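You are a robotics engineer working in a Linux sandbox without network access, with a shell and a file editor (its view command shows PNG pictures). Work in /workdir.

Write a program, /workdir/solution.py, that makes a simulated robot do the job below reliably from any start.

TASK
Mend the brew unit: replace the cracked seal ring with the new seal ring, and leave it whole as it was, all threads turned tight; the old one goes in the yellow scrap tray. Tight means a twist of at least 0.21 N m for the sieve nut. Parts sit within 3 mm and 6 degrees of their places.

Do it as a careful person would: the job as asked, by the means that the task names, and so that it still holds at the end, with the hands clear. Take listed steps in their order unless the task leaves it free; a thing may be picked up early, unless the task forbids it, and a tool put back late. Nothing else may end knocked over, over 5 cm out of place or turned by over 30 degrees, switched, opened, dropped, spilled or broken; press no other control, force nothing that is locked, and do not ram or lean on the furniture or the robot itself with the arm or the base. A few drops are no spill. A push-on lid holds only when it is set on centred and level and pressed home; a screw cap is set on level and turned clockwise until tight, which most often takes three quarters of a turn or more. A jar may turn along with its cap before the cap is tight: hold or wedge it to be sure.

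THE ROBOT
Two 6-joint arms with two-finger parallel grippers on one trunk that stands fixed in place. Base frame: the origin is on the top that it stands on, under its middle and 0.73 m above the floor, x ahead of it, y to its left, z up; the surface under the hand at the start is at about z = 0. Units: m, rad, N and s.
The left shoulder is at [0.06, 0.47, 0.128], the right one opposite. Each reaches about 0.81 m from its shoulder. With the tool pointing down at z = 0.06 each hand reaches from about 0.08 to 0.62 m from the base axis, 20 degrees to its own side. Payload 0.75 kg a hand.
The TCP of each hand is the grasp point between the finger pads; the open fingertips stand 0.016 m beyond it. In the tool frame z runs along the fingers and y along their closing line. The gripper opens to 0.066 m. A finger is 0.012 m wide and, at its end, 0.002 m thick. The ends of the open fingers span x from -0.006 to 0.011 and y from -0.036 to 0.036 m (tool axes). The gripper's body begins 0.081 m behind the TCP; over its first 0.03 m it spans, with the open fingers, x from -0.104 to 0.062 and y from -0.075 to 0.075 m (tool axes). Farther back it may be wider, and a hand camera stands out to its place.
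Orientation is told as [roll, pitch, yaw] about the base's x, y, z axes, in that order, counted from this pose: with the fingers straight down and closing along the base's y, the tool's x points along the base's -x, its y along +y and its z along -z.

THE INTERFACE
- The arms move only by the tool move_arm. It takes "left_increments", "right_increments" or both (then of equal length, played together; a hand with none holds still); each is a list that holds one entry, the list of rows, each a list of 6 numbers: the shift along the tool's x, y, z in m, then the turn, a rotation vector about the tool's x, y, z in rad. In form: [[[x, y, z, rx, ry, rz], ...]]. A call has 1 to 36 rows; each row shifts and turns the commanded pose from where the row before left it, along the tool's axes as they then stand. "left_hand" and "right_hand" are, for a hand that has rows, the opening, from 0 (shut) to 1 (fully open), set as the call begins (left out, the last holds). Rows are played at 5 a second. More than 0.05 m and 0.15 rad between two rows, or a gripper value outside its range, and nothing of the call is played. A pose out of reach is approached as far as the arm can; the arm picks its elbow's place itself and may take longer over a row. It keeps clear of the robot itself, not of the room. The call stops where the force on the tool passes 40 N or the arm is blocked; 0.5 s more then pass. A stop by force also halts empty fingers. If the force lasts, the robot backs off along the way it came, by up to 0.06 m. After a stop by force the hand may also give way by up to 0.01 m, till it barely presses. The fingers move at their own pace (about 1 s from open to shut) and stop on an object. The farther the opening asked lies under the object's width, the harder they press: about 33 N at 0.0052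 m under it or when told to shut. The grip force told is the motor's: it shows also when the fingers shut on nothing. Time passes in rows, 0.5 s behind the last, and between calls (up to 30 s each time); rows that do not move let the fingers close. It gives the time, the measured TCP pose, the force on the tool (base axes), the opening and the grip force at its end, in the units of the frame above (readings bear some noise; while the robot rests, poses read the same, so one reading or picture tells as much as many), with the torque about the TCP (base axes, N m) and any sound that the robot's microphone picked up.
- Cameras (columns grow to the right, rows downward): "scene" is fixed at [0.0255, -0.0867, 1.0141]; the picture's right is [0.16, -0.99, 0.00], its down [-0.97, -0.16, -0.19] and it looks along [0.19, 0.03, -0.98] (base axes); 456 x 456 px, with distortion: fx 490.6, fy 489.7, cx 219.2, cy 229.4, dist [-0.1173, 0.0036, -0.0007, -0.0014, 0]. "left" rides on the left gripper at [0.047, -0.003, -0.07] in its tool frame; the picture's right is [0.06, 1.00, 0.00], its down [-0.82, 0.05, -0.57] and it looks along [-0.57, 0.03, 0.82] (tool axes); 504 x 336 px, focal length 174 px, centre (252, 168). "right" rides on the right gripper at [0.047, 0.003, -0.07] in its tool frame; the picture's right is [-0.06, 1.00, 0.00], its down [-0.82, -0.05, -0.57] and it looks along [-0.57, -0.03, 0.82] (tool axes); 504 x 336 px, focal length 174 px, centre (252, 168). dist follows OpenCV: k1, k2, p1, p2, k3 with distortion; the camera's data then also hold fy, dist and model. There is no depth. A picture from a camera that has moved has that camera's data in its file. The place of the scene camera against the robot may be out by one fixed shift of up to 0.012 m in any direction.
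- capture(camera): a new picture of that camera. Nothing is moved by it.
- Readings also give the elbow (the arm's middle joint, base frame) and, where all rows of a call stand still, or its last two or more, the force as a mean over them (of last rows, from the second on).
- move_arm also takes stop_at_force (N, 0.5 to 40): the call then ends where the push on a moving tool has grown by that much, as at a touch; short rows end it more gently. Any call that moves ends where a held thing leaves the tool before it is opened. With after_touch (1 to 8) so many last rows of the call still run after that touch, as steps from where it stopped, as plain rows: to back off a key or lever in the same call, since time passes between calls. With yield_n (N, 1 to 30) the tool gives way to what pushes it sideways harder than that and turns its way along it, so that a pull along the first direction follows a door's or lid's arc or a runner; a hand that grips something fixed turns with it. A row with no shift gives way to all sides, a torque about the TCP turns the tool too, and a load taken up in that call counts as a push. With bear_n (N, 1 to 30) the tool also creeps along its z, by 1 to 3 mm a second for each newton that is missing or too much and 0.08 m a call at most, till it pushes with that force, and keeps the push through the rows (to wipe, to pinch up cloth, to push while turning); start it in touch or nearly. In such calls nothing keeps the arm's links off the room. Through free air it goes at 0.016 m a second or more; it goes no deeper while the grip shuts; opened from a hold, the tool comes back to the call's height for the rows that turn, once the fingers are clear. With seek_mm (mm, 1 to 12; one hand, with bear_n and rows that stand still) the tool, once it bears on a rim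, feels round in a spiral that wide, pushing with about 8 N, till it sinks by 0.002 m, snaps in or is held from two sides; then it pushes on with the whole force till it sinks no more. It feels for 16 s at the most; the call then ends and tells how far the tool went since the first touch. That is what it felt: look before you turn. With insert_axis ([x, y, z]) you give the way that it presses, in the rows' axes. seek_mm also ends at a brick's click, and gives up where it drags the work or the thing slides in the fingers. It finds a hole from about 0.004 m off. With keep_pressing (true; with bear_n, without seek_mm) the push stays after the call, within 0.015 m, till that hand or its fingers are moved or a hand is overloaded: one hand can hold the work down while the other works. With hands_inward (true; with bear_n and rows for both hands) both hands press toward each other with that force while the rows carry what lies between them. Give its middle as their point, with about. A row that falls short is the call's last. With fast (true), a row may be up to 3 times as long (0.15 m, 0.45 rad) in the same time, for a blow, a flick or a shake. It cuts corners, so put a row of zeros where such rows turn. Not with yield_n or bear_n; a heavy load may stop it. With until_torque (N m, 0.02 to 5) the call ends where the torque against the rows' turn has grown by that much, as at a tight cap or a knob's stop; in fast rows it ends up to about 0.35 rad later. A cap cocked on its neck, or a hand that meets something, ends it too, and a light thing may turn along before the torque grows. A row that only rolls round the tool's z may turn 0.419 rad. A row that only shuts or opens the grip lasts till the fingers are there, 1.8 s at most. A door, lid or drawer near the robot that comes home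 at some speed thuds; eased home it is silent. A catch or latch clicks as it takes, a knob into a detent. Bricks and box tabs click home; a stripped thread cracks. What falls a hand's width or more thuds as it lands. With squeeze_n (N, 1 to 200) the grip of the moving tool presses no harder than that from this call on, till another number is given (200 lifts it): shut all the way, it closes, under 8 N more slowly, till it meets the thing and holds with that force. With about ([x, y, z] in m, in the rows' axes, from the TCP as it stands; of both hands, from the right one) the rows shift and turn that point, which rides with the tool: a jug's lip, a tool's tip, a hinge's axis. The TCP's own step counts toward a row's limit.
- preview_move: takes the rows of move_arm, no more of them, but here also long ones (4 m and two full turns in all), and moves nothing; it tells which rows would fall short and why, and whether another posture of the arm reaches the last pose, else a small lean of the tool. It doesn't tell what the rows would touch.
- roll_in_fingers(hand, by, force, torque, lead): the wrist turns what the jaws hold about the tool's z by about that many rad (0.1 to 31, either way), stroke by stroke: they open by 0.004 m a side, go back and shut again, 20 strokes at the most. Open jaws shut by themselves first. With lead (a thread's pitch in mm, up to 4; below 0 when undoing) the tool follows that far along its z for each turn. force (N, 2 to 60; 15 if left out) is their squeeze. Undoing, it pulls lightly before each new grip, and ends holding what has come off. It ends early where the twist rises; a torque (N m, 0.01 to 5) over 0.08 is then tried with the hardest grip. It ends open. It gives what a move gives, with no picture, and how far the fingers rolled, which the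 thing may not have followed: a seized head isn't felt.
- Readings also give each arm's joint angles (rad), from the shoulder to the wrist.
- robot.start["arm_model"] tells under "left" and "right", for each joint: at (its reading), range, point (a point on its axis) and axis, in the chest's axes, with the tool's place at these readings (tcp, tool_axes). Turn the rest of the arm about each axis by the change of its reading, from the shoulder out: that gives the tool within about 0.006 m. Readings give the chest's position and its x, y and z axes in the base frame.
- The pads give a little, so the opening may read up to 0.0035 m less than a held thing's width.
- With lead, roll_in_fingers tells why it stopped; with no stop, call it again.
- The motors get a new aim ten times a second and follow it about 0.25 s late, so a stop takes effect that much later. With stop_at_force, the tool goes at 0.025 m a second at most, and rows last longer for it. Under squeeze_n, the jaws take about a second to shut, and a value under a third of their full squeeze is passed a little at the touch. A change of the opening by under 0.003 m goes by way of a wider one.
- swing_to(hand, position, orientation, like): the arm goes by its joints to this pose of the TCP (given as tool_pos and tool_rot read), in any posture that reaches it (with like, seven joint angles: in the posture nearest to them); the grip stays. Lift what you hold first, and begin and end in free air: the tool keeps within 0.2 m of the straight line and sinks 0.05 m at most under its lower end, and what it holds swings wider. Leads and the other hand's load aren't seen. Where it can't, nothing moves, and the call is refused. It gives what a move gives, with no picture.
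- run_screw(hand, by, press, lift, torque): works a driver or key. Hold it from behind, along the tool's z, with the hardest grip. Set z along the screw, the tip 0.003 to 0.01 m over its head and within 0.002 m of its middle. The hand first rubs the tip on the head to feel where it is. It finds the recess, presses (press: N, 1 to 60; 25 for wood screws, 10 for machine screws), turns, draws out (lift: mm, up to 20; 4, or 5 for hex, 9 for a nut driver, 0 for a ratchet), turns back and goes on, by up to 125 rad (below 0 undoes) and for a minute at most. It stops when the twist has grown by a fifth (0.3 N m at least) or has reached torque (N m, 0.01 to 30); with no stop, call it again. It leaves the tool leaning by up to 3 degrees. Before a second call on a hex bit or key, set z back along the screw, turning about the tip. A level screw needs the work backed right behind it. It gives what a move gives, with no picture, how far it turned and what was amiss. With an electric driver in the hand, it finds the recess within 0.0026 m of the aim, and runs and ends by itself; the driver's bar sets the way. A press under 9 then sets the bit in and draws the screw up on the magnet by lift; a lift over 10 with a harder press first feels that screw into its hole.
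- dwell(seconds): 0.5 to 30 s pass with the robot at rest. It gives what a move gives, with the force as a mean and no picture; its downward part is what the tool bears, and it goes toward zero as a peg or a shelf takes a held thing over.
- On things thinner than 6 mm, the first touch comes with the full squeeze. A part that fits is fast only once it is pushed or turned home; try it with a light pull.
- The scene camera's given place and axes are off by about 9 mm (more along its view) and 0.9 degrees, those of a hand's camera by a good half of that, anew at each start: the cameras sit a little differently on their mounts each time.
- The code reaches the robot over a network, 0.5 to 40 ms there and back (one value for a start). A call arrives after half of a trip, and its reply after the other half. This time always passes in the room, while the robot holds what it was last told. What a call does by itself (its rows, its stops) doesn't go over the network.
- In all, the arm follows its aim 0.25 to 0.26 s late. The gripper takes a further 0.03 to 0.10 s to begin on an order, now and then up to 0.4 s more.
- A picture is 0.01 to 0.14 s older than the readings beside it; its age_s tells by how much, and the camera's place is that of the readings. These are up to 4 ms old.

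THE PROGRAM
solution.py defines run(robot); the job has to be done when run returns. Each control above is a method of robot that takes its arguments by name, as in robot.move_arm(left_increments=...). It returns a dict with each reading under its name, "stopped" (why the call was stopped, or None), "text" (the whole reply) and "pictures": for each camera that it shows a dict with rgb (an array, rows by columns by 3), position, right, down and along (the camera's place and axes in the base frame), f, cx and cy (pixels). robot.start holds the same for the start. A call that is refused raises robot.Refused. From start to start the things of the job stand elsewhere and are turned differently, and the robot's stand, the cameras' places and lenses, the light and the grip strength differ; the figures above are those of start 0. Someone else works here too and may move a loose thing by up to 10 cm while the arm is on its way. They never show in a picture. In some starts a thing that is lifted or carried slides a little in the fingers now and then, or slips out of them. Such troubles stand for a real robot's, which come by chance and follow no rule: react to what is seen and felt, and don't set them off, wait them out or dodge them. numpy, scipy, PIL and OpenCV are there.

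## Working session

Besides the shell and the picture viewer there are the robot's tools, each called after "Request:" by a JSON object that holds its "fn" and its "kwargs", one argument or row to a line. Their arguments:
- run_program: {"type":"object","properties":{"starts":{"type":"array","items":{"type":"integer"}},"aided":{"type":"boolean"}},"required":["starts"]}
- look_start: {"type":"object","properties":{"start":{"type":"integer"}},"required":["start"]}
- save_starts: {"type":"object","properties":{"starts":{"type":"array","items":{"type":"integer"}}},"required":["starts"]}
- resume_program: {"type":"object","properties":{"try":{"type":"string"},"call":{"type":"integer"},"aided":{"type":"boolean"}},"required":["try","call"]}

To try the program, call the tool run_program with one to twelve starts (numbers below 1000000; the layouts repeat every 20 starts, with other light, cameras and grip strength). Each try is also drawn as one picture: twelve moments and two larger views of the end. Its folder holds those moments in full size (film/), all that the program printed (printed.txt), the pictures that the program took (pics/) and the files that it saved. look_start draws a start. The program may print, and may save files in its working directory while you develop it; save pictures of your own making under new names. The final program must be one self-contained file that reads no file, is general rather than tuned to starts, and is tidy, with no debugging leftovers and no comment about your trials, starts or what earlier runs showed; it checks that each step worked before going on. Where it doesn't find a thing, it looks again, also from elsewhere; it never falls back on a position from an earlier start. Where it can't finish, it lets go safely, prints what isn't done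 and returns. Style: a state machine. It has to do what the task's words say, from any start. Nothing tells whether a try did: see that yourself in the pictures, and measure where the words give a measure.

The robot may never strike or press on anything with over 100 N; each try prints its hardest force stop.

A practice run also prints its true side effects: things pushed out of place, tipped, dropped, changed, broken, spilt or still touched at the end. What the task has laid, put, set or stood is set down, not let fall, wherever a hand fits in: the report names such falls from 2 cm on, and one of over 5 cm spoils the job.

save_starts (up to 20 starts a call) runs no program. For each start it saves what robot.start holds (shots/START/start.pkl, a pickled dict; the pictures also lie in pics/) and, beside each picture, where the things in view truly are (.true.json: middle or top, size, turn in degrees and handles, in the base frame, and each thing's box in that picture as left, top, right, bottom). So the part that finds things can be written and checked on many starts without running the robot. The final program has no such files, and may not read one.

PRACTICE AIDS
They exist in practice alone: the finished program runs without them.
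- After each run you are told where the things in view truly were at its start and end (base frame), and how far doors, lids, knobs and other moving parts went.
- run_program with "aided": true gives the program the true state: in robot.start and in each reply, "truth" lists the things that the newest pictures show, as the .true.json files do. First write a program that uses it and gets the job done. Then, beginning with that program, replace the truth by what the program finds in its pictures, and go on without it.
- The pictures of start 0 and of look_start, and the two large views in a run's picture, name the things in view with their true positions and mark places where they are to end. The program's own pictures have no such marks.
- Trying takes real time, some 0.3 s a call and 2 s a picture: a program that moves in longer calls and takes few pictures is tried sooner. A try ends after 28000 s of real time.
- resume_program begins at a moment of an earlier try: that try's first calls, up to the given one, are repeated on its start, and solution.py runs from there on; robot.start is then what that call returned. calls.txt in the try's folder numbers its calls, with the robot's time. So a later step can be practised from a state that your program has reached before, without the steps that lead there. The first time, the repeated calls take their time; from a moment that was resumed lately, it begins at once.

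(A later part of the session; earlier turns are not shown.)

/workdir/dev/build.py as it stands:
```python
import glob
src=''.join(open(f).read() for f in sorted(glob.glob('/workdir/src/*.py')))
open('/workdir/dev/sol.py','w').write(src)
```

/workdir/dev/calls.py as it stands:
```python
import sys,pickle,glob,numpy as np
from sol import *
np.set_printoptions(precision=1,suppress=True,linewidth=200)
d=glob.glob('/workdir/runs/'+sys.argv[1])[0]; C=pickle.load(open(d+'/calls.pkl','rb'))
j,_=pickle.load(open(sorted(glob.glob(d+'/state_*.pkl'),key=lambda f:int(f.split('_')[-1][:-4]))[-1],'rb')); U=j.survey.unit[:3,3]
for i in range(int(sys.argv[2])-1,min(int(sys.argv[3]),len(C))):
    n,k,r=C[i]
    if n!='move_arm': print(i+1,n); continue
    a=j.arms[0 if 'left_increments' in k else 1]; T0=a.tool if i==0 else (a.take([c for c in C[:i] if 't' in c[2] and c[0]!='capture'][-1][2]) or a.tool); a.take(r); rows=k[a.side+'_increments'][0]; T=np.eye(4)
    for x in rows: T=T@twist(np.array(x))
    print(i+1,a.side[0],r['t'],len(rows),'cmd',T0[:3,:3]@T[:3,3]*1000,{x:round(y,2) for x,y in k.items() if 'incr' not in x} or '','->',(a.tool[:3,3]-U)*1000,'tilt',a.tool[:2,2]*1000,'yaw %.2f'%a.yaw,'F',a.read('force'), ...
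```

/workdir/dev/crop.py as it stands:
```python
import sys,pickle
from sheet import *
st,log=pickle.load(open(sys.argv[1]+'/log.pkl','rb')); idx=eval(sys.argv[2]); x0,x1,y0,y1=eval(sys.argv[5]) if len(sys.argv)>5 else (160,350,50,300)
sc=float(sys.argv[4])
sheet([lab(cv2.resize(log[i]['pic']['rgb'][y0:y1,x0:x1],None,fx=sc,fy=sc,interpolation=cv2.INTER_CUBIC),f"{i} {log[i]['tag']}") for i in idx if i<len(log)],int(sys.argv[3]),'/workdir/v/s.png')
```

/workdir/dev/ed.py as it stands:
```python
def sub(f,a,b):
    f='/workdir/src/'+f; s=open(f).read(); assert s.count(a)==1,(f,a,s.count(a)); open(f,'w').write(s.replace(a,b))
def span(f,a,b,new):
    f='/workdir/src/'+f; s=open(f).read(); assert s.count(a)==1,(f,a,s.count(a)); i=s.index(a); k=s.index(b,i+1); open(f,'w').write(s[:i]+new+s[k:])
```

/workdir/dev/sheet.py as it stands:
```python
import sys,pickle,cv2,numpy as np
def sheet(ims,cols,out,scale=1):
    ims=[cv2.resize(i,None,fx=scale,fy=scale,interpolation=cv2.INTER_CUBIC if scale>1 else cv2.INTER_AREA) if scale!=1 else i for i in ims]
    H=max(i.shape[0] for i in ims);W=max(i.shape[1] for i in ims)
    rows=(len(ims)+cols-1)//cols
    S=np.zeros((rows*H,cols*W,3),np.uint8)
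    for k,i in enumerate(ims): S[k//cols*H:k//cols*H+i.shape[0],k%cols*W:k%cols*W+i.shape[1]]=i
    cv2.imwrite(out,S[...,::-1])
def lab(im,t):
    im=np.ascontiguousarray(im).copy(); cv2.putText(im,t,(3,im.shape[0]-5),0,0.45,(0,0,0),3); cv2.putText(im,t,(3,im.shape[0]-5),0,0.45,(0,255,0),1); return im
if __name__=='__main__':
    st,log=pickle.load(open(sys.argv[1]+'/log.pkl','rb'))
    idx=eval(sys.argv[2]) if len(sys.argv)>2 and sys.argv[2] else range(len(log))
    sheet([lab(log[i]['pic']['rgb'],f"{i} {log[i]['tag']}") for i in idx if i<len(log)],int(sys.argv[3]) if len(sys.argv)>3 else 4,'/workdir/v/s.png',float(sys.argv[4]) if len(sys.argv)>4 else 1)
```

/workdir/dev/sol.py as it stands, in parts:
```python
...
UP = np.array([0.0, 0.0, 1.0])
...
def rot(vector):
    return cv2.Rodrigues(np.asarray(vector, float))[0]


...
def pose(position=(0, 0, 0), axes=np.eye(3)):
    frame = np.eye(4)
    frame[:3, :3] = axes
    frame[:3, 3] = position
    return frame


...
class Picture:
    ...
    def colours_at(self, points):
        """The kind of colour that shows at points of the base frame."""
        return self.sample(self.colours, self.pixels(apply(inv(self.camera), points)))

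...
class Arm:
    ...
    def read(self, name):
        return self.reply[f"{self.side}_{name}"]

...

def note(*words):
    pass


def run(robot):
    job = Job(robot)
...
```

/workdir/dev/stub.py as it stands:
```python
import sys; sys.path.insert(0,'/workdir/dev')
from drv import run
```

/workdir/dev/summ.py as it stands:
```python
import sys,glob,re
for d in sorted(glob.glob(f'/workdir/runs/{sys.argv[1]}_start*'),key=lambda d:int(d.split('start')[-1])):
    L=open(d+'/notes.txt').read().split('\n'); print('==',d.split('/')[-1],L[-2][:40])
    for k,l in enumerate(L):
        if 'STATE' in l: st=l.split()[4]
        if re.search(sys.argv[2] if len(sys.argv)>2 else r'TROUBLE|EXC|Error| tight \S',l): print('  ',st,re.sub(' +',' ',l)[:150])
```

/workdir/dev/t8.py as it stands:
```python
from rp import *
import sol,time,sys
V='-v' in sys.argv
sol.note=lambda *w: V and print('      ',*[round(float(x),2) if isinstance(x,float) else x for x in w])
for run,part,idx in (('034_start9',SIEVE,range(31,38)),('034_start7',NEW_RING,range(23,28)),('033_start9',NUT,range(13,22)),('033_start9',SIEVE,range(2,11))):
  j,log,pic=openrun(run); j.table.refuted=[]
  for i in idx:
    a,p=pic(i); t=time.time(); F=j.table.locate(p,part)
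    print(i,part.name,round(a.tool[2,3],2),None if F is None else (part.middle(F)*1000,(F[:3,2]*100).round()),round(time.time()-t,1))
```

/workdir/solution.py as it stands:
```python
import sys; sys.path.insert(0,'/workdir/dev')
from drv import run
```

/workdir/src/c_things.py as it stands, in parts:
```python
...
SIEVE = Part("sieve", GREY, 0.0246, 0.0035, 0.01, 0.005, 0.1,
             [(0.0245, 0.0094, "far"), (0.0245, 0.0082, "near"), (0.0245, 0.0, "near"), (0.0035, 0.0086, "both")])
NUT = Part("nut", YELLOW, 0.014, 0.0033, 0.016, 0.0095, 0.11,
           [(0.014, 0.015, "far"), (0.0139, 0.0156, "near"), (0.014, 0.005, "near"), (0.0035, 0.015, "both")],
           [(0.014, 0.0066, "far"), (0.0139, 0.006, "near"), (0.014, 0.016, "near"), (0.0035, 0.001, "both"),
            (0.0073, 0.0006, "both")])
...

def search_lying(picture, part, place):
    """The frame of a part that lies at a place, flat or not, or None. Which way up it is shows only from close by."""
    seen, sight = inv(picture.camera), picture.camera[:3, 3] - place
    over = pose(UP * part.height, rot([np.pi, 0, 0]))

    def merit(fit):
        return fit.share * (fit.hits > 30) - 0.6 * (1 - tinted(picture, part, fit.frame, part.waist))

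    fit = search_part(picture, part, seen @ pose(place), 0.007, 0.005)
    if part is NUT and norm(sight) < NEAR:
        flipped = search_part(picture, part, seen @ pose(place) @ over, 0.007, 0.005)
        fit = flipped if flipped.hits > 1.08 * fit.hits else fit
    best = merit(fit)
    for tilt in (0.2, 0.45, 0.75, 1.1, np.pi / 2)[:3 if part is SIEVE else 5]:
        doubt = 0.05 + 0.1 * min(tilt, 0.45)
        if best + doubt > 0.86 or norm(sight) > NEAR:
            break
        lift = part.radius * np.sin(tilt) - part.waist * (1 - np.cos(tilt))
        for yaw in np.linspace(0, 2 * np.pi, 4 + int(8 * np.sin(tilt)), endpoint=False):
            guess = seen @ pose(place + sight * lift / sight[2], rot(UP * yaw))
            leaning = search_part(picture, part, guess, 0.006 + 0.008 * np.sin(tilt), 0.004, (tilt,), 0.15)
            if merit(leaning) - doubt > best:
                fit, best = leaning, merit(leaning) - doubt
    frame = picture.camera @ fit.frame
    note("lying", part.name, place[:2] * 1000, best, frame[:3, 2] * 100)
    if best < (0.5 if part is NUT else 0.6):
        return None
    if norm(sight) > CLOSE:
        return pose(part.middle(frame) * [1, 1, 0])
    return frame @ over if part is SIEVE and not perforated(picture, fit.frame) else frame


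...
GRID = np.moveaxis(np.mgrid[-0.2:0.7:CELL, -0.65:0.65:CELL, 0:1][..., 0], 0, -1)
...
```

```bash
cd /workdir/dev && python3 - <<'E'
from ed import *
sub('c_things.py','def search_lying(','''def nut_on_side(picture, place):
    """The nut's frame if the patch of its colour at a place is as long and narrow as its side, else None."""
    cells = (GRID[:61, :61] - GRID[30, 30]) / 3 + place + UP * NUT.radius
    patch = cv2.morphologyEx((picture.colours_at(cells) == NUT.colour).astype(np.uint8), cv2.MORPH_CLOSE, np.ones((5, 5)))
    if patch.sum() < 400:
        return None
    spreads, axes = np.linalg.eigh(np.cov(cells[patch > 0].T))
    _, narrow, long = 4 * np.sqrt(np.abs(spreads))
    note("patch", narrow * 1000, long * 1000)
    if abs(long - 0.031) > 0.005 or narrow > 0.85 * long:
        return None
    return pose(cells[patch > 0].mean(0), rot(np.cross(UP, axes[:, 1]) * np.pi / 2)) @ pose(-UP * NUT.waist)


def search_lying(''')
sub('c_things.py','for tilt in (0.2, 0.45, 0.75, 1.1, np.pi / 2)[:3 if part is SIEVE else 5]:','for tilt in (0.2, 0.45, 0.8):')
sub('c_things.py','''    if best < (0.5 if part is NUT else 0.6):
        return None
''','''    standing = nut_on_side(picture, place) if part is NUT and best < 0.68 else None
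    if standing is not None:
        frame = standing
    elif best < 0.58:
        return None
''')
E
python3 build.py; python3 t8.py -v | sed 's/array//g' | grep -A40 "^27" | cut -c1-110 | head -27
```

```text
27 new ring 0.29 (([200.8, 231.5,   4. ]), ([  0.,   0., 100.])) 0.1
       lying nut [ 85. 240.] 0.26 [20.  72.7 65.7]
       patch 18.34 31.8
13 nut 0.06 (([ 86.7, 242.1,  14. ]), ([71., 71.,  0.])) 0.5
       lying nut [ 85. 240.] 0.5 [-32.7 -58.7  74. ]
       patch 23.56 29.96
14 nut 0.06 (([ 85.8, 241.2,  14. ]), ([50., 87.,  0.])) 0.5
       lying nut [ 85. 240.] 0.47 [-39.1 -18.8  90.1]
       patch 24.36 29.0
15 nut 0.06 (([ 86.2, 240.5,  14. ]), ([-82., -57.,  -0.])) 0.5
       lying nut [ 87.5 237.5] 0.45 [-68.5 -29.7  66.5]
       patch 21.09 30.83
16 nut 0.06 (([ 86.9, 241. ,  14. ]), ([84., 54.,  0.])) 0.5
       lying nut [ 87.5 240. ] 0.38 [-47.6 -56.8  67.2]
       patch 17.68 31.38
17 nut 0.06 (([ 88.6, 242.4,  14. ]), ([72., 69.,  0.])) 0.5
       lying nut [ 90.  242.5] 0.59 [42.1 54.4 72.6]
       patch 21.4 29.17
18 nut 0.06 (([ 88.6, 242.5,  14. ]), ([68., 74.,  0.])) 0.5
       lying nut [ 85. 240.] 0.43 [ -1.2 -26.6  96.4]
       patch 18.56 28.25
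19 nut 0.16 (([ 87.1, 242.1,   9.5]), ([  0.,   0., 100.])) 0.4
20 nut 0.29 None 0.0
       lying nut [ 85.  242.5] 0.3 [ -0.1  -0.  100. ]
       patch 21.59 27.96
21 nut 0.29 (([ 87.5, 244. ,   9.5]), ([  0.,   0., 100.])) 0.1
       lying sieve [250. 360.] 0.97 [  0.  -0. 100.]
```

```bash
cd /workdir/dev && python3 - <<'E'
from ed import *
sub('c_things.py','narrow > 0.85 * long','narrow > 0.9 * long')
E
python3 build.py; cp stub.py ../solution.py; df -h /workdir | tail -1
```

```text
/dev/vda        252G  4.0G   78G   5% /
```

Request:
{"fn": "run_program", "kwargs": {
  "starts": [9,10,11,12,13,14,15,16,17,18,19],
  "aided": true
}}

```text
start 9: the program ran to its end; ended at 525 s after 289 calls; force stops 0; side effects: none; picture: runs/035_start9/film.png
truly, at the start (base frame, m): new seal ring middle [0.123, -0.057, 0.004], turned 64.0 degrees; shower sieve middle [0.21, 0.14, 0.105], turned -90.0 degrees; sieve nut middle [0.21, 0.14, 0.118], turned -90.0 degrees; cracked seal ring middle [0.21, 0.14, 0.096], turned -90.0 degrees; yellow scrap tray top [0.324, -0.118, 0.004], turned -5.0 degrees; leaflet middle [0.447, 0.175, 0.133], turned -90.0 degrees; scrap tray middle [0.324, -0.118, 0.013], turned -5.0 degrees; notepad middle [0.47, 0.57, 0.004], turned -83.0 degrees
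truly, at the end (base frame, m): new seal ring middle [0.21, 0.141, 0.096], turned 49.0 degrees; shower sieve middle [0.21, 0.14, 0.105], turned 4.0 degrees; sieve nut middle [0.21, 0.14, 0.118], turned 10.0 degrees; cracked seal ring middle [0.326, -0.123, 0.008], turned -31.0 degrees; yellow scrap tray top [0.324, -0.118, 0.004], turned -5.0 degrees; leaflet middle [0.447, 0.175, 0.133], turned -90.0 degrees; scrap tray middle [0.324, -0.118, 0.013], turned -5.0 degrees
park_sieve: the sieve is not in the hand
seat_new_ring: the fingers do not get down beside the new ring
The brew unit is mended.

start 10: the program ran to its end; ended at 731 s after 424 calls; force stops 0; side effects: none; picture: runs/035_start10/film.png
truly, at the start (base frame, m): new seal ring middle [0.141, -0.158, 0.004], turned 25.0 degrees; shower sieve middle [0.21, 0.09, 0.105], turned -90.0 degrees; sieve nut middle [0.21, 0.09, 0.118], turned -90.0 degrees; cracked seal ring middle [0.21, 0.09, 0.096], turned -90.0 degrees; yellow scrap tray top [0.268, -0.225, 0.004], turned -109.0 degrees; leaflet middle [0.46, 0.01, 0.133], turned -88.0 degrees; scrap tray middle [0.268, -0.225, 0.013], turned -109.0 degrees
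truly, at the end (base frame, m): new seal ring middle [0.21, 0.091, 0.096], turned 23.0 degrees; shower sieve middle [0.209, 0.09, 0.105], turned 83.0 degrees; sieve nut middle [0.21, 0.09, 0.118], turned -175.0 degrees; cracked seal ring middle [0.266, -0.228, 0.008], turned -102.0 degrees; yellow scrap tray top [0.267, -0.225, 0.004], turned -109.0 degrees; scrap tray middle [0.267, -0.225, 0.013], turned -109.0 degrees; notepad middle [0.47, 0.52, 0.004], turned -83.0 degrees; leaflet middle [0.46, 0.01, 0.133], turned -88.0 degrees
unscrew_nut: the nut is not in the hand
seat_sieve: the sieve does not go on
The brew unit is mended.

start 11: the program ran to its end; ended at 465 s after 268 calls; force stops 0; side effects: none; picture: runs/035_start11/film.png
truly, at the start (base frame, m): new seal ring middle [0.218, -0.059, 0.004], turned -147.0 degrees; shower sieve middle [0.31, 0.14, 0.105], turned -90.0 degrees; sieve nut middle [0.31, 0.14, 0.118], turned -90.0 degrees; cracked seal ring middle [0.31, 0.14, 0.096], turned -90.0 degrees; yellow scrap tray top [0.418, -0.158, 0.004], turned -93.0 degrees; scrap tray middle [0.418, -0.158, 0.013], turned -93.0 degrees; leaflet middle [0.562, 0.146, 0.133], turned -86.0 degrees
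truly, at the end (base frame, m): new seal ring middle [0.31, 0.14, 0.096], turned -107.0 degrees; shower sieve middle [0.31, 0.14, 0.105], turned -91.0 degrees; sieve nut middle [0.31, 0.14, 0.118], turned 12.0 degrees; cracked seal ring middle [0.415, -0.155, 0.008], turned -104.0 degrees; yellow scrap tray top [0.418, -0.155, 0.004], turned -93.0 degrees; scrap tray middle [0.418, -0.155, 0.013], turned -93.0 degrees; leaflet middle [0.562, 0.146, 0.133], turned -86.0 degrees
The brew unit is mended.

start 12: the program ran to its end; ended at 502 s after 270 calls; force stops 0; side effects: none; picture: runs/035_start12/film.png
truly, at the start (base frame, m): new seal ring middle [0.194, 0.011, 0.004], turned -10.0 degrees; shower sieve middle [0.31, 0.14, 0.105], turned -90.0 degrees; sieve nut middle [0.31, 0.14, 0.118], turned -90.0 degrees; cracked seal ring middle [0.31, 0.14, 0.096], turned -90.0 degrees; yellow scrap tray top [0.319, -0.083, 0.004], turned -93.0 degrees; scrap tray middle [0.319, -0.083, 0.013], turned -93.0 degrees; leaflet middle [0.597, 0.141, 0.133], turned -85.0 degrees
truly, at the end (base frame, m): new seal ring middle [0.309, 0.139, 0.096], turned 0.0 degrees; shower sieve middle [0.31, 0.141, 0.105], turned -90.0 degrees; sieve nut middle [0.31, 0.14, 0.118], turned 56.0 degrees; cracked seal ring middle [0.319, -0.078, 0.008], turned -93.0 degrees; yellow scrap tray top [0.319, -0.083, 0.004], turned -93.0 degrees; scrap tray middle [0.319, -0.083, 0.013], turned -93.0 degrees
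The brew unit is mended.

start 13: the program ran to its end; ended at 564 s after 334 calls; force stops 0; side effects: none; picture: runs/035_start13/film.png
truly, at the start (base frame, m): new seal ring middle [0.047, -0.145, 0.004], turned -160.0 degrees; shower sieve middle [0.21, 0.04, 0.105], turned -90.0 degrees; sieve nut middle [0.21, 0.04, 0.118], turned -90.0 degrees; cracked seal ring middle [0.21, 0.04, 0.096], turned -90.0 degrees; yellow scrap tray top [0.254, -0.231, 0.004], turned -97.0 degrees; notepad middle [0.47, 0.47, 0.004], turned -83.0 degrees; scrap tray middle [0.254, -0.231, 0.013], turned -97.0 degrees; leaflet middle [0.463, -0.091, 0.133], turned -92.0 degrees
truly, at the end (base frame, m): new seal ring middle [0.21, 0.041, 0.096], turned -113.0 degrees; shower sieve middle [0.21, 0.04, 0.105], turned -161.0 degrees; sieve nut middle [0.21, 0.04, 0.118], turned 18.0 degrees; cracked seal ring middle [0.253, -0.235, 0.008], turned -93.0 degrees; yellow scrap tray top [0.254, -0.231, 0.004], turned -97.0 degrees; scrap tray middle [0.254, -0.231, 0.013], turned -97.0 degrees; leaflet middle [0.463, -0.091, 0.133], turned -92.0 degrees; notepad middle [0.47, 0.47, 0.004], turned -83.0 degrees
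seat_sieve: the sieve is not in the hand
seat_sieve: the sieve is not in the hand
The brew unit is mended.

start 14: the program ran to its end; ended at 493 s after 275 calls; force stops 0; side effects: none; picture: runs/035_start14/film.png
truly, at the start (base frame, m): new seal ring middle [0.128, -0.017, 0.004], turned 4.0 degrees; shower sieve middle [0.31, 0.14, 0.105], turned -90.0 degrees; sieve nut middle [0.31, 0.14, 0.118], turned -90.0 degrees; cracked seal ring middle [0.31, 0.14, 0.096], turned -90.0 degrees; yellow scrap tray top [0.377, -0.127, 0.004], turned -101.0 degrees; scrap tray middle [0.377, -0.127, 0.013], turned -101.0 degrees; leaflet middle [0.619, 0.135, 0.133], turned -97.0 degrees
truly, at the end (base frame, m): new seal ring middle [0.31, 0.14, 0.096], turned 12.0 degrees; shower sieve middle [0.31, 0.14, 0.105], turned -85.0 degrees; sieve nut middle [0.31, 0.14, 0.118], turned 59.0 degrees; cracked seal ring middle [0.373, -0.126, 0.008], turned 89.0 degrees; yellow scrap tray top [0.378, -0.124, 0.004], turned -101.0 degrees; scrap tray middle [0.378, -0.124, 0.013], turned -101.0 degrees
The brew unit is mended.

start 15: the program ran to its end; ended at 494 s after 274 calls; force stops 0; side effects: none; picture: runs/035_start15/film.png
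truly, at the start (base frame, m): new seal ring middle [0.124, -0.066, 0.004], turned 78.0 degrees; shower sieve middle [0.26, 0.14, 0.105], turned -90.0 degrees; sieve nut middle [0.26, 0.14, 0.118], turned -90.0 degrees; cracked seal ring middle [0.26, 0.14, 0.096], turned -90.0 degrees; yellow scrap tray top [0.225, -0.216, 0.004], turned -122.0 degrees; leaflet middle [0.517, 0.099, 0.133], turned -92.0 degrees; scrap tray middle [0.225, -0.216, 0.013], turned -122.0 degrees
truly, at the end (base frame, m): new seal ring middle [0.26, 0.14, 0.096], turned 104.0 degrees; shower sieve middle [0.26, 0.139, 0.105], turned -72.0 degrees; sieve nut middle [0.26, 0.14, 0.118], turned 10.0 degrees; cracked seal ring middle [0.227, -0.218, 0.008], turned -96.0 degrees; yellow scrap tray top [0.225, -0.216, 0.004], turned -122.0 degrees; scrap tray middle [0.225, -0.216, 0.013], turned -122.0 degrees; leaflet middle [0.517, 0.099, 0.133], turned -92.0 degrees
The brew unit is mended.

start 16: the program ran to its end; ended at 486 s after 267 calls; force stops 0; side effects: none; picture: runs/035_start16/film.png
truly, at the start (base frame, m): new seal ring middle [0.179, -0.128, 0.004], turned 125.0 degrees; shower sieve middle [0.26, 0.14, 0.105], turned -90.0 degrees; sieve nut middle [0.26, 0.14, 0.118], turned -90.0 degrees; cracked seal ring middle [0.26, 0.14, 0.096], turned -90.0 degrees; yellow scrap tray top [0.347, -0.2, 0.004], turned -71.0 degrees; leaflet middle [0.532, 0.147, 0.133], turned -81.0 degrees; scrap tray middle [0.347, -0.2, 0.013], turned -71.0 degrees
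truly, at the end (base frame, m): new seal ring middle [0.26, 0.14, 0.096], turned 118.0 degrees; shower sieve middle [0.261, 0.141, 0.105], turned -90.0 degrees; sieve nut middle [0.26, 0.14, 0.118], turned -134.0 degrees; cracked seal ring middle [0.347, -0.204, 0.008], turned -94.0 degrees; yellow scrap tray top [0.348, -0.2, 0.004], turned -71.0 degrees; scrap tray middle [0.348, -0.2, 0.013], turned -71.0 degrees; leaflet middle [0.532, 0.147, 0.133], turned -81.0 degrees
The brew unit is mended.

start 17: the program ran to its end; ended at 542 s after 299 calls; force stops 0; side effects: none; picture: runs/035_start17/film.png
truly, at the start (base frame, m): new seal ring middle [0.163, -0.195, 0.004], turned -9.0 degrees; shower sieve middle [0.26, 0.14, 0.105], turned -90.0 degrees; sieve nut middle [0.26, 0.14, 0.118], turned -90.0 degrees; cracked seal ring middle [0.26, 0.14, 0.096], turned -90.0 degrees; yellow scrap tray top [0.314, -0.144, 0.004], turned -126.0 degrees; scrap tray middle [0.314, -0.144, 0.013], turned -126.0 degrees; leaflet middle [0.554, 0.033, 0.133], turned -83.0 degrees
truly, at the end (base frame, m): new seal ring middle [0.26, 0.14, 0.096], turned -10.0 degrees; shower sieve middle [0.259, 0.14, 0.105], turned 18.0 degrees; sieve nut middle [0.26, 0.14, 0.118], turned 85.0 degrees; cracked seal ring middle [0.312, -0.146, 0.008], turned -109.0 degrees; yellow scrap tray top [0.314, -0.144, 0.004], turned -126.0 degrees; scrap tray middle [0.314, -0.144, 0.013], turned -126.0 degrees
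park_nut: the nut is not in the hand
The brew unit is mended.

start 18: the program ran to its end; ended at 493 s after 291 calls; force stops 0; side effects: none; picture: runs/035_start18/film.png
truly, at the start (base frame, m): new seal ring middle [0.244, -0.11, 0.004], turned -13.0 degrees; shower sieve middle [0.31, 0.14, 0.105], turned -90.0 degrees; sieve nut middle [0.31, 0.14, 0.118], turned -90.0 degrees; cracked seal ring middle [0.31, 0.14, 0.096], turned -90.0 degrees; yellow scrap tray top [0.385, -0.185, 0.004], turned -70.0 degrees; leaflet middle [0.542, 0.164, 0.133], turned -73.0 degrees; scrap tray middle [0.385, -0.185, 0.013], turned -70.0 degrees
truly, at the end (base frame, m): new seal ring middle [0.31, 0.14, 0.096], turned 36.0 degrees; shower sieve middle [0.31, 0.141, 0.105], turned -54.0 degrees; sieve nut middle [0.31, 0.14, 0.118], turned 13.0 degrees; cracked seal ring middle [0.381, -0.186, 0.008], turned -91.0 degrees; yellow scrap tray top [0.386, -0.186, 0.004], turned -70.0 degrees; scrap tray middle [0.386, -0.186, 0.013], turned -70.0 degrees; leaflet middle [0.542, 0.164, 0.133], turned -73.0 degrees
The brew unit is mended.

start 19: the program ran to its end; ended at 533 s after 305 calls; force stops 0; side effects: none; picture: runs/035_start19/film.png
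truly, at the start (base frame, m): new seal ring middle [0.036, -0.111, 0.004], turned -168.0 degrees; shower sieve middle [0.21, 0.04, 0.105], turned -90.0 degrees; sieve nut middle [0.21, 0.04, 0.118], turned -90.0 degrees; cracked seal ring middle [0.21, 0.04, 0.096], turned -90.0 degrees; yellow scrap tray top [0.324, -0.221, 0.004], turned -74.0 degrees; scrap tray middle [0.324, -0.221, 0.013], turned -74.0 degrees; leaflet middle [0.524, 0.022, 0.133], turned -87.0 degrees
truly, at the end (base frame, m): new seal ring middle [0.21, 0.04, 0.096], turned -123.0 degrees; shower sieve middle [0.21, 0.039, 0.105], turned -108.0 degrees; sieve nut middle [0.21, 0.04, 0.118], turned 18.0 degrees; cracked seal ring middle [0.322, -0.221, 0.008], turned -92.0 degrees; yellow scrap tray top [0.324, -0.221, 0.004], turned -74.0 degrees; scrap tray middle [0.324, -0.221, 0.013], turned -74.0 degrees; notepad middle [0.47, 0.47, 0.004], turned -83.0 degrees
seat_sieve: the sieve is not in the hand
The brew unit is mended.
```

```bash
cd /workdir; python3 dev/summ.py 035 'EXC|Error| tight \S'
```

```text
== 035_start9 c289 p47 t525 END 
   tighten_nut c282 p44 t515 tight 0.06 [ 0. 26. 33. 28. 35. 39.] 
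== 035_start10 c424 p71 t731 END 
   tighten_nut c417 p68 t721 tight 0.05 [ 0. 17. 25. 37. 35.] 
== 035_start11 c268 p46 t465 END 
   tighten_nut c261 p43 t456 tight 0.03 [ 0. 24. 28. 30. 29. 36. 39.] 
== 035_start12 c270 p49 t502 END 
   tighten_nut c263 p46 t492 tight 0.01 [ 0. 37. 39.] 
== 035_start13 c334 p54 t563 END 
   tighten_nut c327 p51 t553 tight 0.02 [ 0. 3. 16. 23. 35. 32. 36. 37.] 
== 035_start14 c275 p46 t493 END 
   tighten_nut c268 p43 t483 tight 0.01 [ 0. 29. 32. 43.] 
== 035_start15 c274 p47 t494 END 
   tighten_nut c267 p44 t484 tight 0.05 [ 0. 24. 30. 33. 39. 38.] 
== 035_start16 c267 p47 t486 END 
   tighten_nut c260 p44 t476 tight -0.06 [ 0. 33. 33. 42. 42.] 
== 035_start17 c299 p51 t542 END 
   tighten_nut c292 p48 t532 tight -0.02 [ 0. 33. 31. 42.] 
== 035_start18 c291 p48 t493 END 
   tighten_nut c284 p45 t483 tight 0.0 [ 0. 17. 36. 43.] 
== 035_start19 c305 p51 t533 END 
   tighten_nut c298 p48 t523 tight 0.03 [ 0. 27. 27. 20. 21. 8. 29. 31. 35. 48.] 
```

```bash
cd /workdir/dev && cat > release.py <<'E'
import glob,re,ast
src=''.join(open(f).read() for f in sorted(glob.glob('/workdir/src/*.py')))
src=src.replace('def note(*words):\n    pass\n\n\n','')
src=''.join(l for l in src.splitlines(True) if not re.match(r'\s*note\(',l))
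assert 'note(' not in src; ast.parse(src)
open('/workdir/solution.py','w').write(src); print(len(src.splitlines()),'lines; longest',max(map(len,src.splitlines())))
E
python3 release.py; mkdir -p keep; cp -r ../src keep/src_035
grep -B4 -A6 "TROUBLE the fingers" ../runs/035_start9/notes.txt | cut -c1-180; echo; grep -B14 -A3 "TROUBLE the sieve does" ../runs/035_start10/notes.txt | cut -c1-180;  echo; grep -B3 -A16 "TROUBLE the nut" ../runs/035_start10/notes.txt | cut -c1-180
```

```text
1532 lines; longest 127
c135 p23 t263 STATE seat_new_ring 
c135 p23 t263 pick new ring left [129.6 -58.1   0. ] [0. 0. 1.] 0.16 0.0 0.03 
c138 p24 t272 lying new ring [132.5 -57.5] 0.92 [ -0.    0.4 100. ] 
c143 p24 t280 grasp new ring [ 0.4 -1.5  3.4] 
c143 p24 t280 TROUBLE the fingers do not get down beside the new ring 
c143 p24 t280 STATE recover 
c148 p24 t285 STATE seat_new_ring 
c148 p24 t285 pick new ring left [133.  -56.7   0. ] [-0.  0.  1.] 0.27 0.0 0.03 
c150 p25 t287 lying new ring [132.5 -57.5] 0.94 [ -0.    0.3 100. ] 
c153 p25 t291 grasp new ring [-0.1 -0.2 -0.2] 
c157 p26 t298 held new ring [ 0.2 -0.2 -0.1] 77 0.74 [ 0.1 -0.1  0.5  1.2 27.6] 89 | new(209, 140, 133, 1)

c201 p37 t337 unit [0.7 0.  0.2] 0.92 
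c201 p37 t337 align sieve [  0.7  -2.4  -2.1 -18.6  81.4] 
c204 p38 t340 held sieve [ 0.   0.  -0.1] 52 0.63 [-2.2 -1.8  4.8  2.2 93.2] 68 | sieve(207, 88, 131, 5)
c204 p38 t340 unit [0.6 0.1 0.2] 0.96 
c204 p38 t340 align sieve [ 0.3  0.5 -0.2  4.8 -4.5] 
c206 p39 t342 held sieve [-0. -0.  0.] 53 0.64 [-2.2 -1.8  4.8  1.9 88.7] 67 | sieve(209, 87, 127, 5)
c206 p39 t342 unit [ 0.5 -0.1  0.4] 0.93 
c206 p39 t342 align sieve [-1.3  1.3 -6.5 15.5  4.9] 
c209 p40 t346 held sieve [-0.   0.   0.1] 52 0.63 [-2.2 -1.8  4.8  2.6 84.2] 66 | sieve(209, 87, 127, 4)
c209 p40 t346 unit [ 0.6 -0.3  0.4] 0.96 
c209 p40 t346 align sieve [-1.3  0.8 -6.7 16.   3.8] 
c212 p41 t349 held sieve [-5.6 -2.1 -4.9] 45 0.58 [  -5.2   -2.1   -5.    -0.5 -204.6] 48 | sieve(210, 90, 117, 16)
c212 p41 t349 unit [ 0.9 -0.4  0.3] 0.86 
c212 p41 t349 align sieve [  3.4  -0.   10.6 -16.7   1. ] 
c212 p41 t349 TROUBLE the sieve does not go on 
c212 p41 t349 STATE recover 
c213 p41 t351 lay sieve [100. 205.   0.] -3.02 0.09 0.03 
c215 p42 t359 held sieve [7.  0.8 0.3] 54 0.65 [  6.3   0.7   1.3  -3.2 302.4] 53 | sieve(103, 211, 53, 15)

c61 p10 t122 pull 0.38 [-0.7, 0.5, -21.1] 
c67 p10 t134 undo [-0.5 -0.1 21.9] [1.3, -2.6, 0.8] [-0.18, -0.13, -0.02] None 
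c68 p10 t135 pull 6.22 [1.1, -3.6, -2.5] 
c70 p10 t137 TROUBLE the nut is not in the hand 
c70 p10 t137 STATE recover 
c74 p10 t141 STATE unscrew_nut 
c76 p11 t145 unit [-0.2  1.1  0.5] 0.95 | nut(191, 96, 124, 90)
c76 p11 t145 fits [ -0.   -0.3  -2.3  29.8 102.9] 36 0.55 0.02 
c76 p11 t145 fits [  6.2   9.9  -5.7  17.7 233.3] 35 0.52 0.0 
c76 p11 t145 stack nut None 
c76 p11 t145 STATE park_nut 
c78 p12 t147 unit [-0.3  1.2  0.2] 0.94 
c78 p12 t147 fits [  -0.     0.3  -10.    -9.3 -104. ] 36 0.55 0.38 
c78 p12 t147 fits [-17.5   8.   -7.2  39.6 -24.5] 34 0.52 1.0 
c78 p12 t147 stack nut [-17.3   8.4 107.8  39.6 -24.5] 
c80 p13 t150 unit [ 0.7 -0.2  0.1] 0.94 
c86 p13 t158 grasp nut [ 0.6 -0.7  1. ] 
c88 p13 t162 lay nut [160. 220.   0.] 1.41 0.0 0.04 
c90 p14 t166 held nut [ 5.5  2.7 -6.9] 25 0.4 [  -4.8    0.9    3.4   -0.2 -351.3] 25 | nut(161, 220, 55, 90)
c92 p14 t170 set [ 0.  -1.  -0.1 -2.  -0.2 -7.6] [0.2, -1.9, 2.5] 
```

Request:
{"fn": "run_program", "kwargs": {
  "starts": [100,101]
}}

```text
start 100: the program ran to its end; ended at 485 s after 279 calls; force stops 0; side effects: none; picture: runs/036_start100/film.png
truly, at the start (base frame, m): new seal ring middle [0.178, -0.146, 0.004], turned 31.0 degrees; shower sieve middle [0.26, 0.09, 0.105], turned -90.0 degrees; sieve nut middle [0.26, 0.09, 0.118], turned -90.0 degrees; cracked seal ring middle [0.26, 0.09, 0.096], turned -90.0 degrees; yellow scrap tray top [0.299, -0.226, 0.004], turned -71.0 degrees; scrap tray middle [0.299, -0.226, 0.013], turned -71.0 degrees; leaflet middle [0.547, 0.077, 0.133], turned -86.0 degrees
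truly, at the end (base frame, m): new seal ring middle [0.259, 0.09, 0.096], turned 30.0 degrees; shower sieve middle [0.26, 0.091, 0.105], turned -85.0 degrees; sieve nut middle [0.26, 0.09, 0.118], turned 9.0 degrees; cracked seal ring middle [0.298, -0.229, 0.008], turned -89.0 degrees; yellow scrap tray top [0.299, -0.226, 0.004], turned -71.0 degrees; scrap tray middle [0.299, -0.226, 0.013], turned -71.0 degrees; leaflet middle [0.547, 0.077, 0.133], turned -86.0 degrees
The brew unit is mended.

start 101: the program ran to its end; ended at 476 s after 274 calls; force stops 0; side effects: none; picture: runs/036_start101/film.png
truly, at the start (base frame, m): new seal ring middle [0.056, -0.171, 0.004], turned -69.0 degrees; shower sieve middle [0.21, 0.14, 0.105], turned -90.0 degrees; sieve nut middle [0.21, 0.14, 0.118], turned -90.0 degrees; cracked seal ring middle [0.21, 0.14, 0.096], turned -90.0 degrees; yellow scrap tray top [0.288, -0.131, 0.004], turned -83.0 degrees; scrap tray middle [0.288, -0.131, 0.013], turned -83.0 degrees; leaflet middle [0.503, 0.071, 0.133], turned -96.0 degrees
truly, at the end (base frame, m): new seal ring middle [0.21, 0.14, 0.096], turned -79.0 degrees; shower sieve middle [0.209, 0.14, 0.105], turned -85.0 degrees; sieve nut middle [0.21, 0.14, 0.118], turned 15.0 degrees; cracked seal ring middle [0.288, -0.132, 0.008], turned -91.0 degrees; yellow scrap tray top [0.288, -0.131, 0.004], turned -83.0 degrees; scrap tray middle [0.288, -0.131, 0.013], turned -83.0 degrees; leaflet middle [0.503, 0.071, 0.133], turned -96.0 degrees
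The brew unit is mended.
```

```bash
cd /workdir/dev && sed -n '/c92 p14/,/c204 p38/p' ../runs/035_start10/notes.txt | grep -E "nut|sieve|patch" | cut -c1-170; python3 calls.py 035_start9 139 143 | cut -c1-170; python3 crop.py ../runs/035_start10 "[12,13,37,38]" 4 2.6 "180,330,90,250"; for s in 11 14; do grep -A3 "lay cracked" ../runs/035_start$s/notes.txt | tail -4 | cut -c1-190; done
```

```text
c96 p15 t174 lying nut [160.  217.5] 0.37 [62.1  1.7 78.3] | nut(160, 223, 13, 90)
c96 p15 t174 patch 19.51 30.8 
c96 p15 t174 STATE park_sieve 
c104 p16 t187 grasp sieve [ 0.1 -0.1  0.7] 
c106 p16 t190 lay sieve [100. 250.   0.] -0.49 0.0 0.04 
c108 p17 t194 held sieve [ 0.7 -0.1  0.2] 66 0.78 [ 0.6 -0.1  0.3  0.8 10.2] 64 | sieve(101, 257, 48, 1)
c114 p18 t201 lying sieve [100. 250.] 0.83 [ -0.1  -0.  100. ] | sieve(100, 257, 5, 0)
c192 p35 t322 STATE seat_sieve 
c192 p35 t322 pick sieve left [ 99.9 250.    0. ] [-0. -0.  1.] -0.38 0.0 0.03 
c194 p36 t325 lying sieve [100. 250.] 0.81 [-9.2  2.5 99.5] 
c197 p36 t330 grasp sieve [-0.5 -0.5 -1.9] 
c201 p37 t337 held sieve [ 1.9  1.8 -3.5] 54 0.65 [-0.3 -0.   1.3  2.6 93.3] 66 | sieve(206, 90, 133, 1)
c201 p37 t337 align sieve [  0.7  -2.4  -2.1 -18.6  81.4] 
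c204 p38 t340 held sieve [ 0.   0.  -0.1] 52 0.63 [-2.2 -1.8  4.8  2.2 93.2] 68 | sieve(207, 88, 131, 5)
139 l 273.8 4 cmd [  7.5  -2.2 -17.2]  -> [ -82.9 -198.5   35. ] tilt [2.2 1.9] yaw 0.17 F [-0.6, 1.3, 1.9] 0.05 w 0.0658 
140 l 275.8 7 cmd [  0.6   0.2 -15.2]  -> [ -83.4 -198.3   20. ] tilt [-0.1 -5.7] yaw 0.16 F [-0.2, -4.5, 3.4] 0.05 w 0.0658 
141 l 277.1 4 cmd [ 2.  -2.   2.5]  -> [ -80.9 -198.4   19.4] tilt [-0.9  0. ] yaw 0.16 F [0.5, -4.9, 1.2] 0.05 w 0.0658 
142 l 278.4 4 cmd [-1.8  0.4 11.1]  -> [ -81.4 -196.8   19.1] tilt [0.6 2.4] yaw 0.16 F [2.2, -16.0, -2.4] 0.03 w 0.0658 
143 l 279.8 4 cmd [-0.8 -2.  -5.3]  -> [ -81.6 -199.4   23.3] tilt [-0.4 -4.7] yaw 0.17 F [-1.0, 5.8, -0.6] 0.03 w 0.0658 
c116 p20 t214 lay cracked ring [ 410. -160.    4.] -0.08 -0.0 0.01 | old(419, -169, 139, 1)
c118 p21 t217 held cracked ring [ 0.5 -0.1 -0.5] 86 0.83 [ 0.4 -0.1  0.  -2.9 25.6] 93 | old(414, -155, 46, 1)
c120 p21 t220 set [ 1.3  0.7  2.4  4.1 -4.1 -2.6] [-4.7, -2.8, 5.3] 
c124 p22 t224 lying cracked ring [ 412.5 -157.5] 0.94 [ -0.3  -0.2 100. ] | old(415, -155, 8, 0) tray(418, -155, 13, 0)
c130 p20 t240 lay cracked ring [ 385. -135.    4.] 0.0 -0.0 0.01 | old(372, -126, 134, 1)
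c132 p21 t243 held cracked ring [ 1.4 -0.1  0.4] 90 0.87 [ 1.3 -0.1  0.8  1.4 26.8] 97 | old(374, -125, 51, 1)
c134 p21 t246 set [ 0.5  1.4  4.3  6.1 -4.   4.5] [3.8, 5.4, 12.5] 
c138 p22 t250 lying cracked ring [ 387.5 -132.5] 0.94 [ -0.4  -0.1 100. ] | old(373, -126, 8, 0) tray(378, -124, 13, 0)
```

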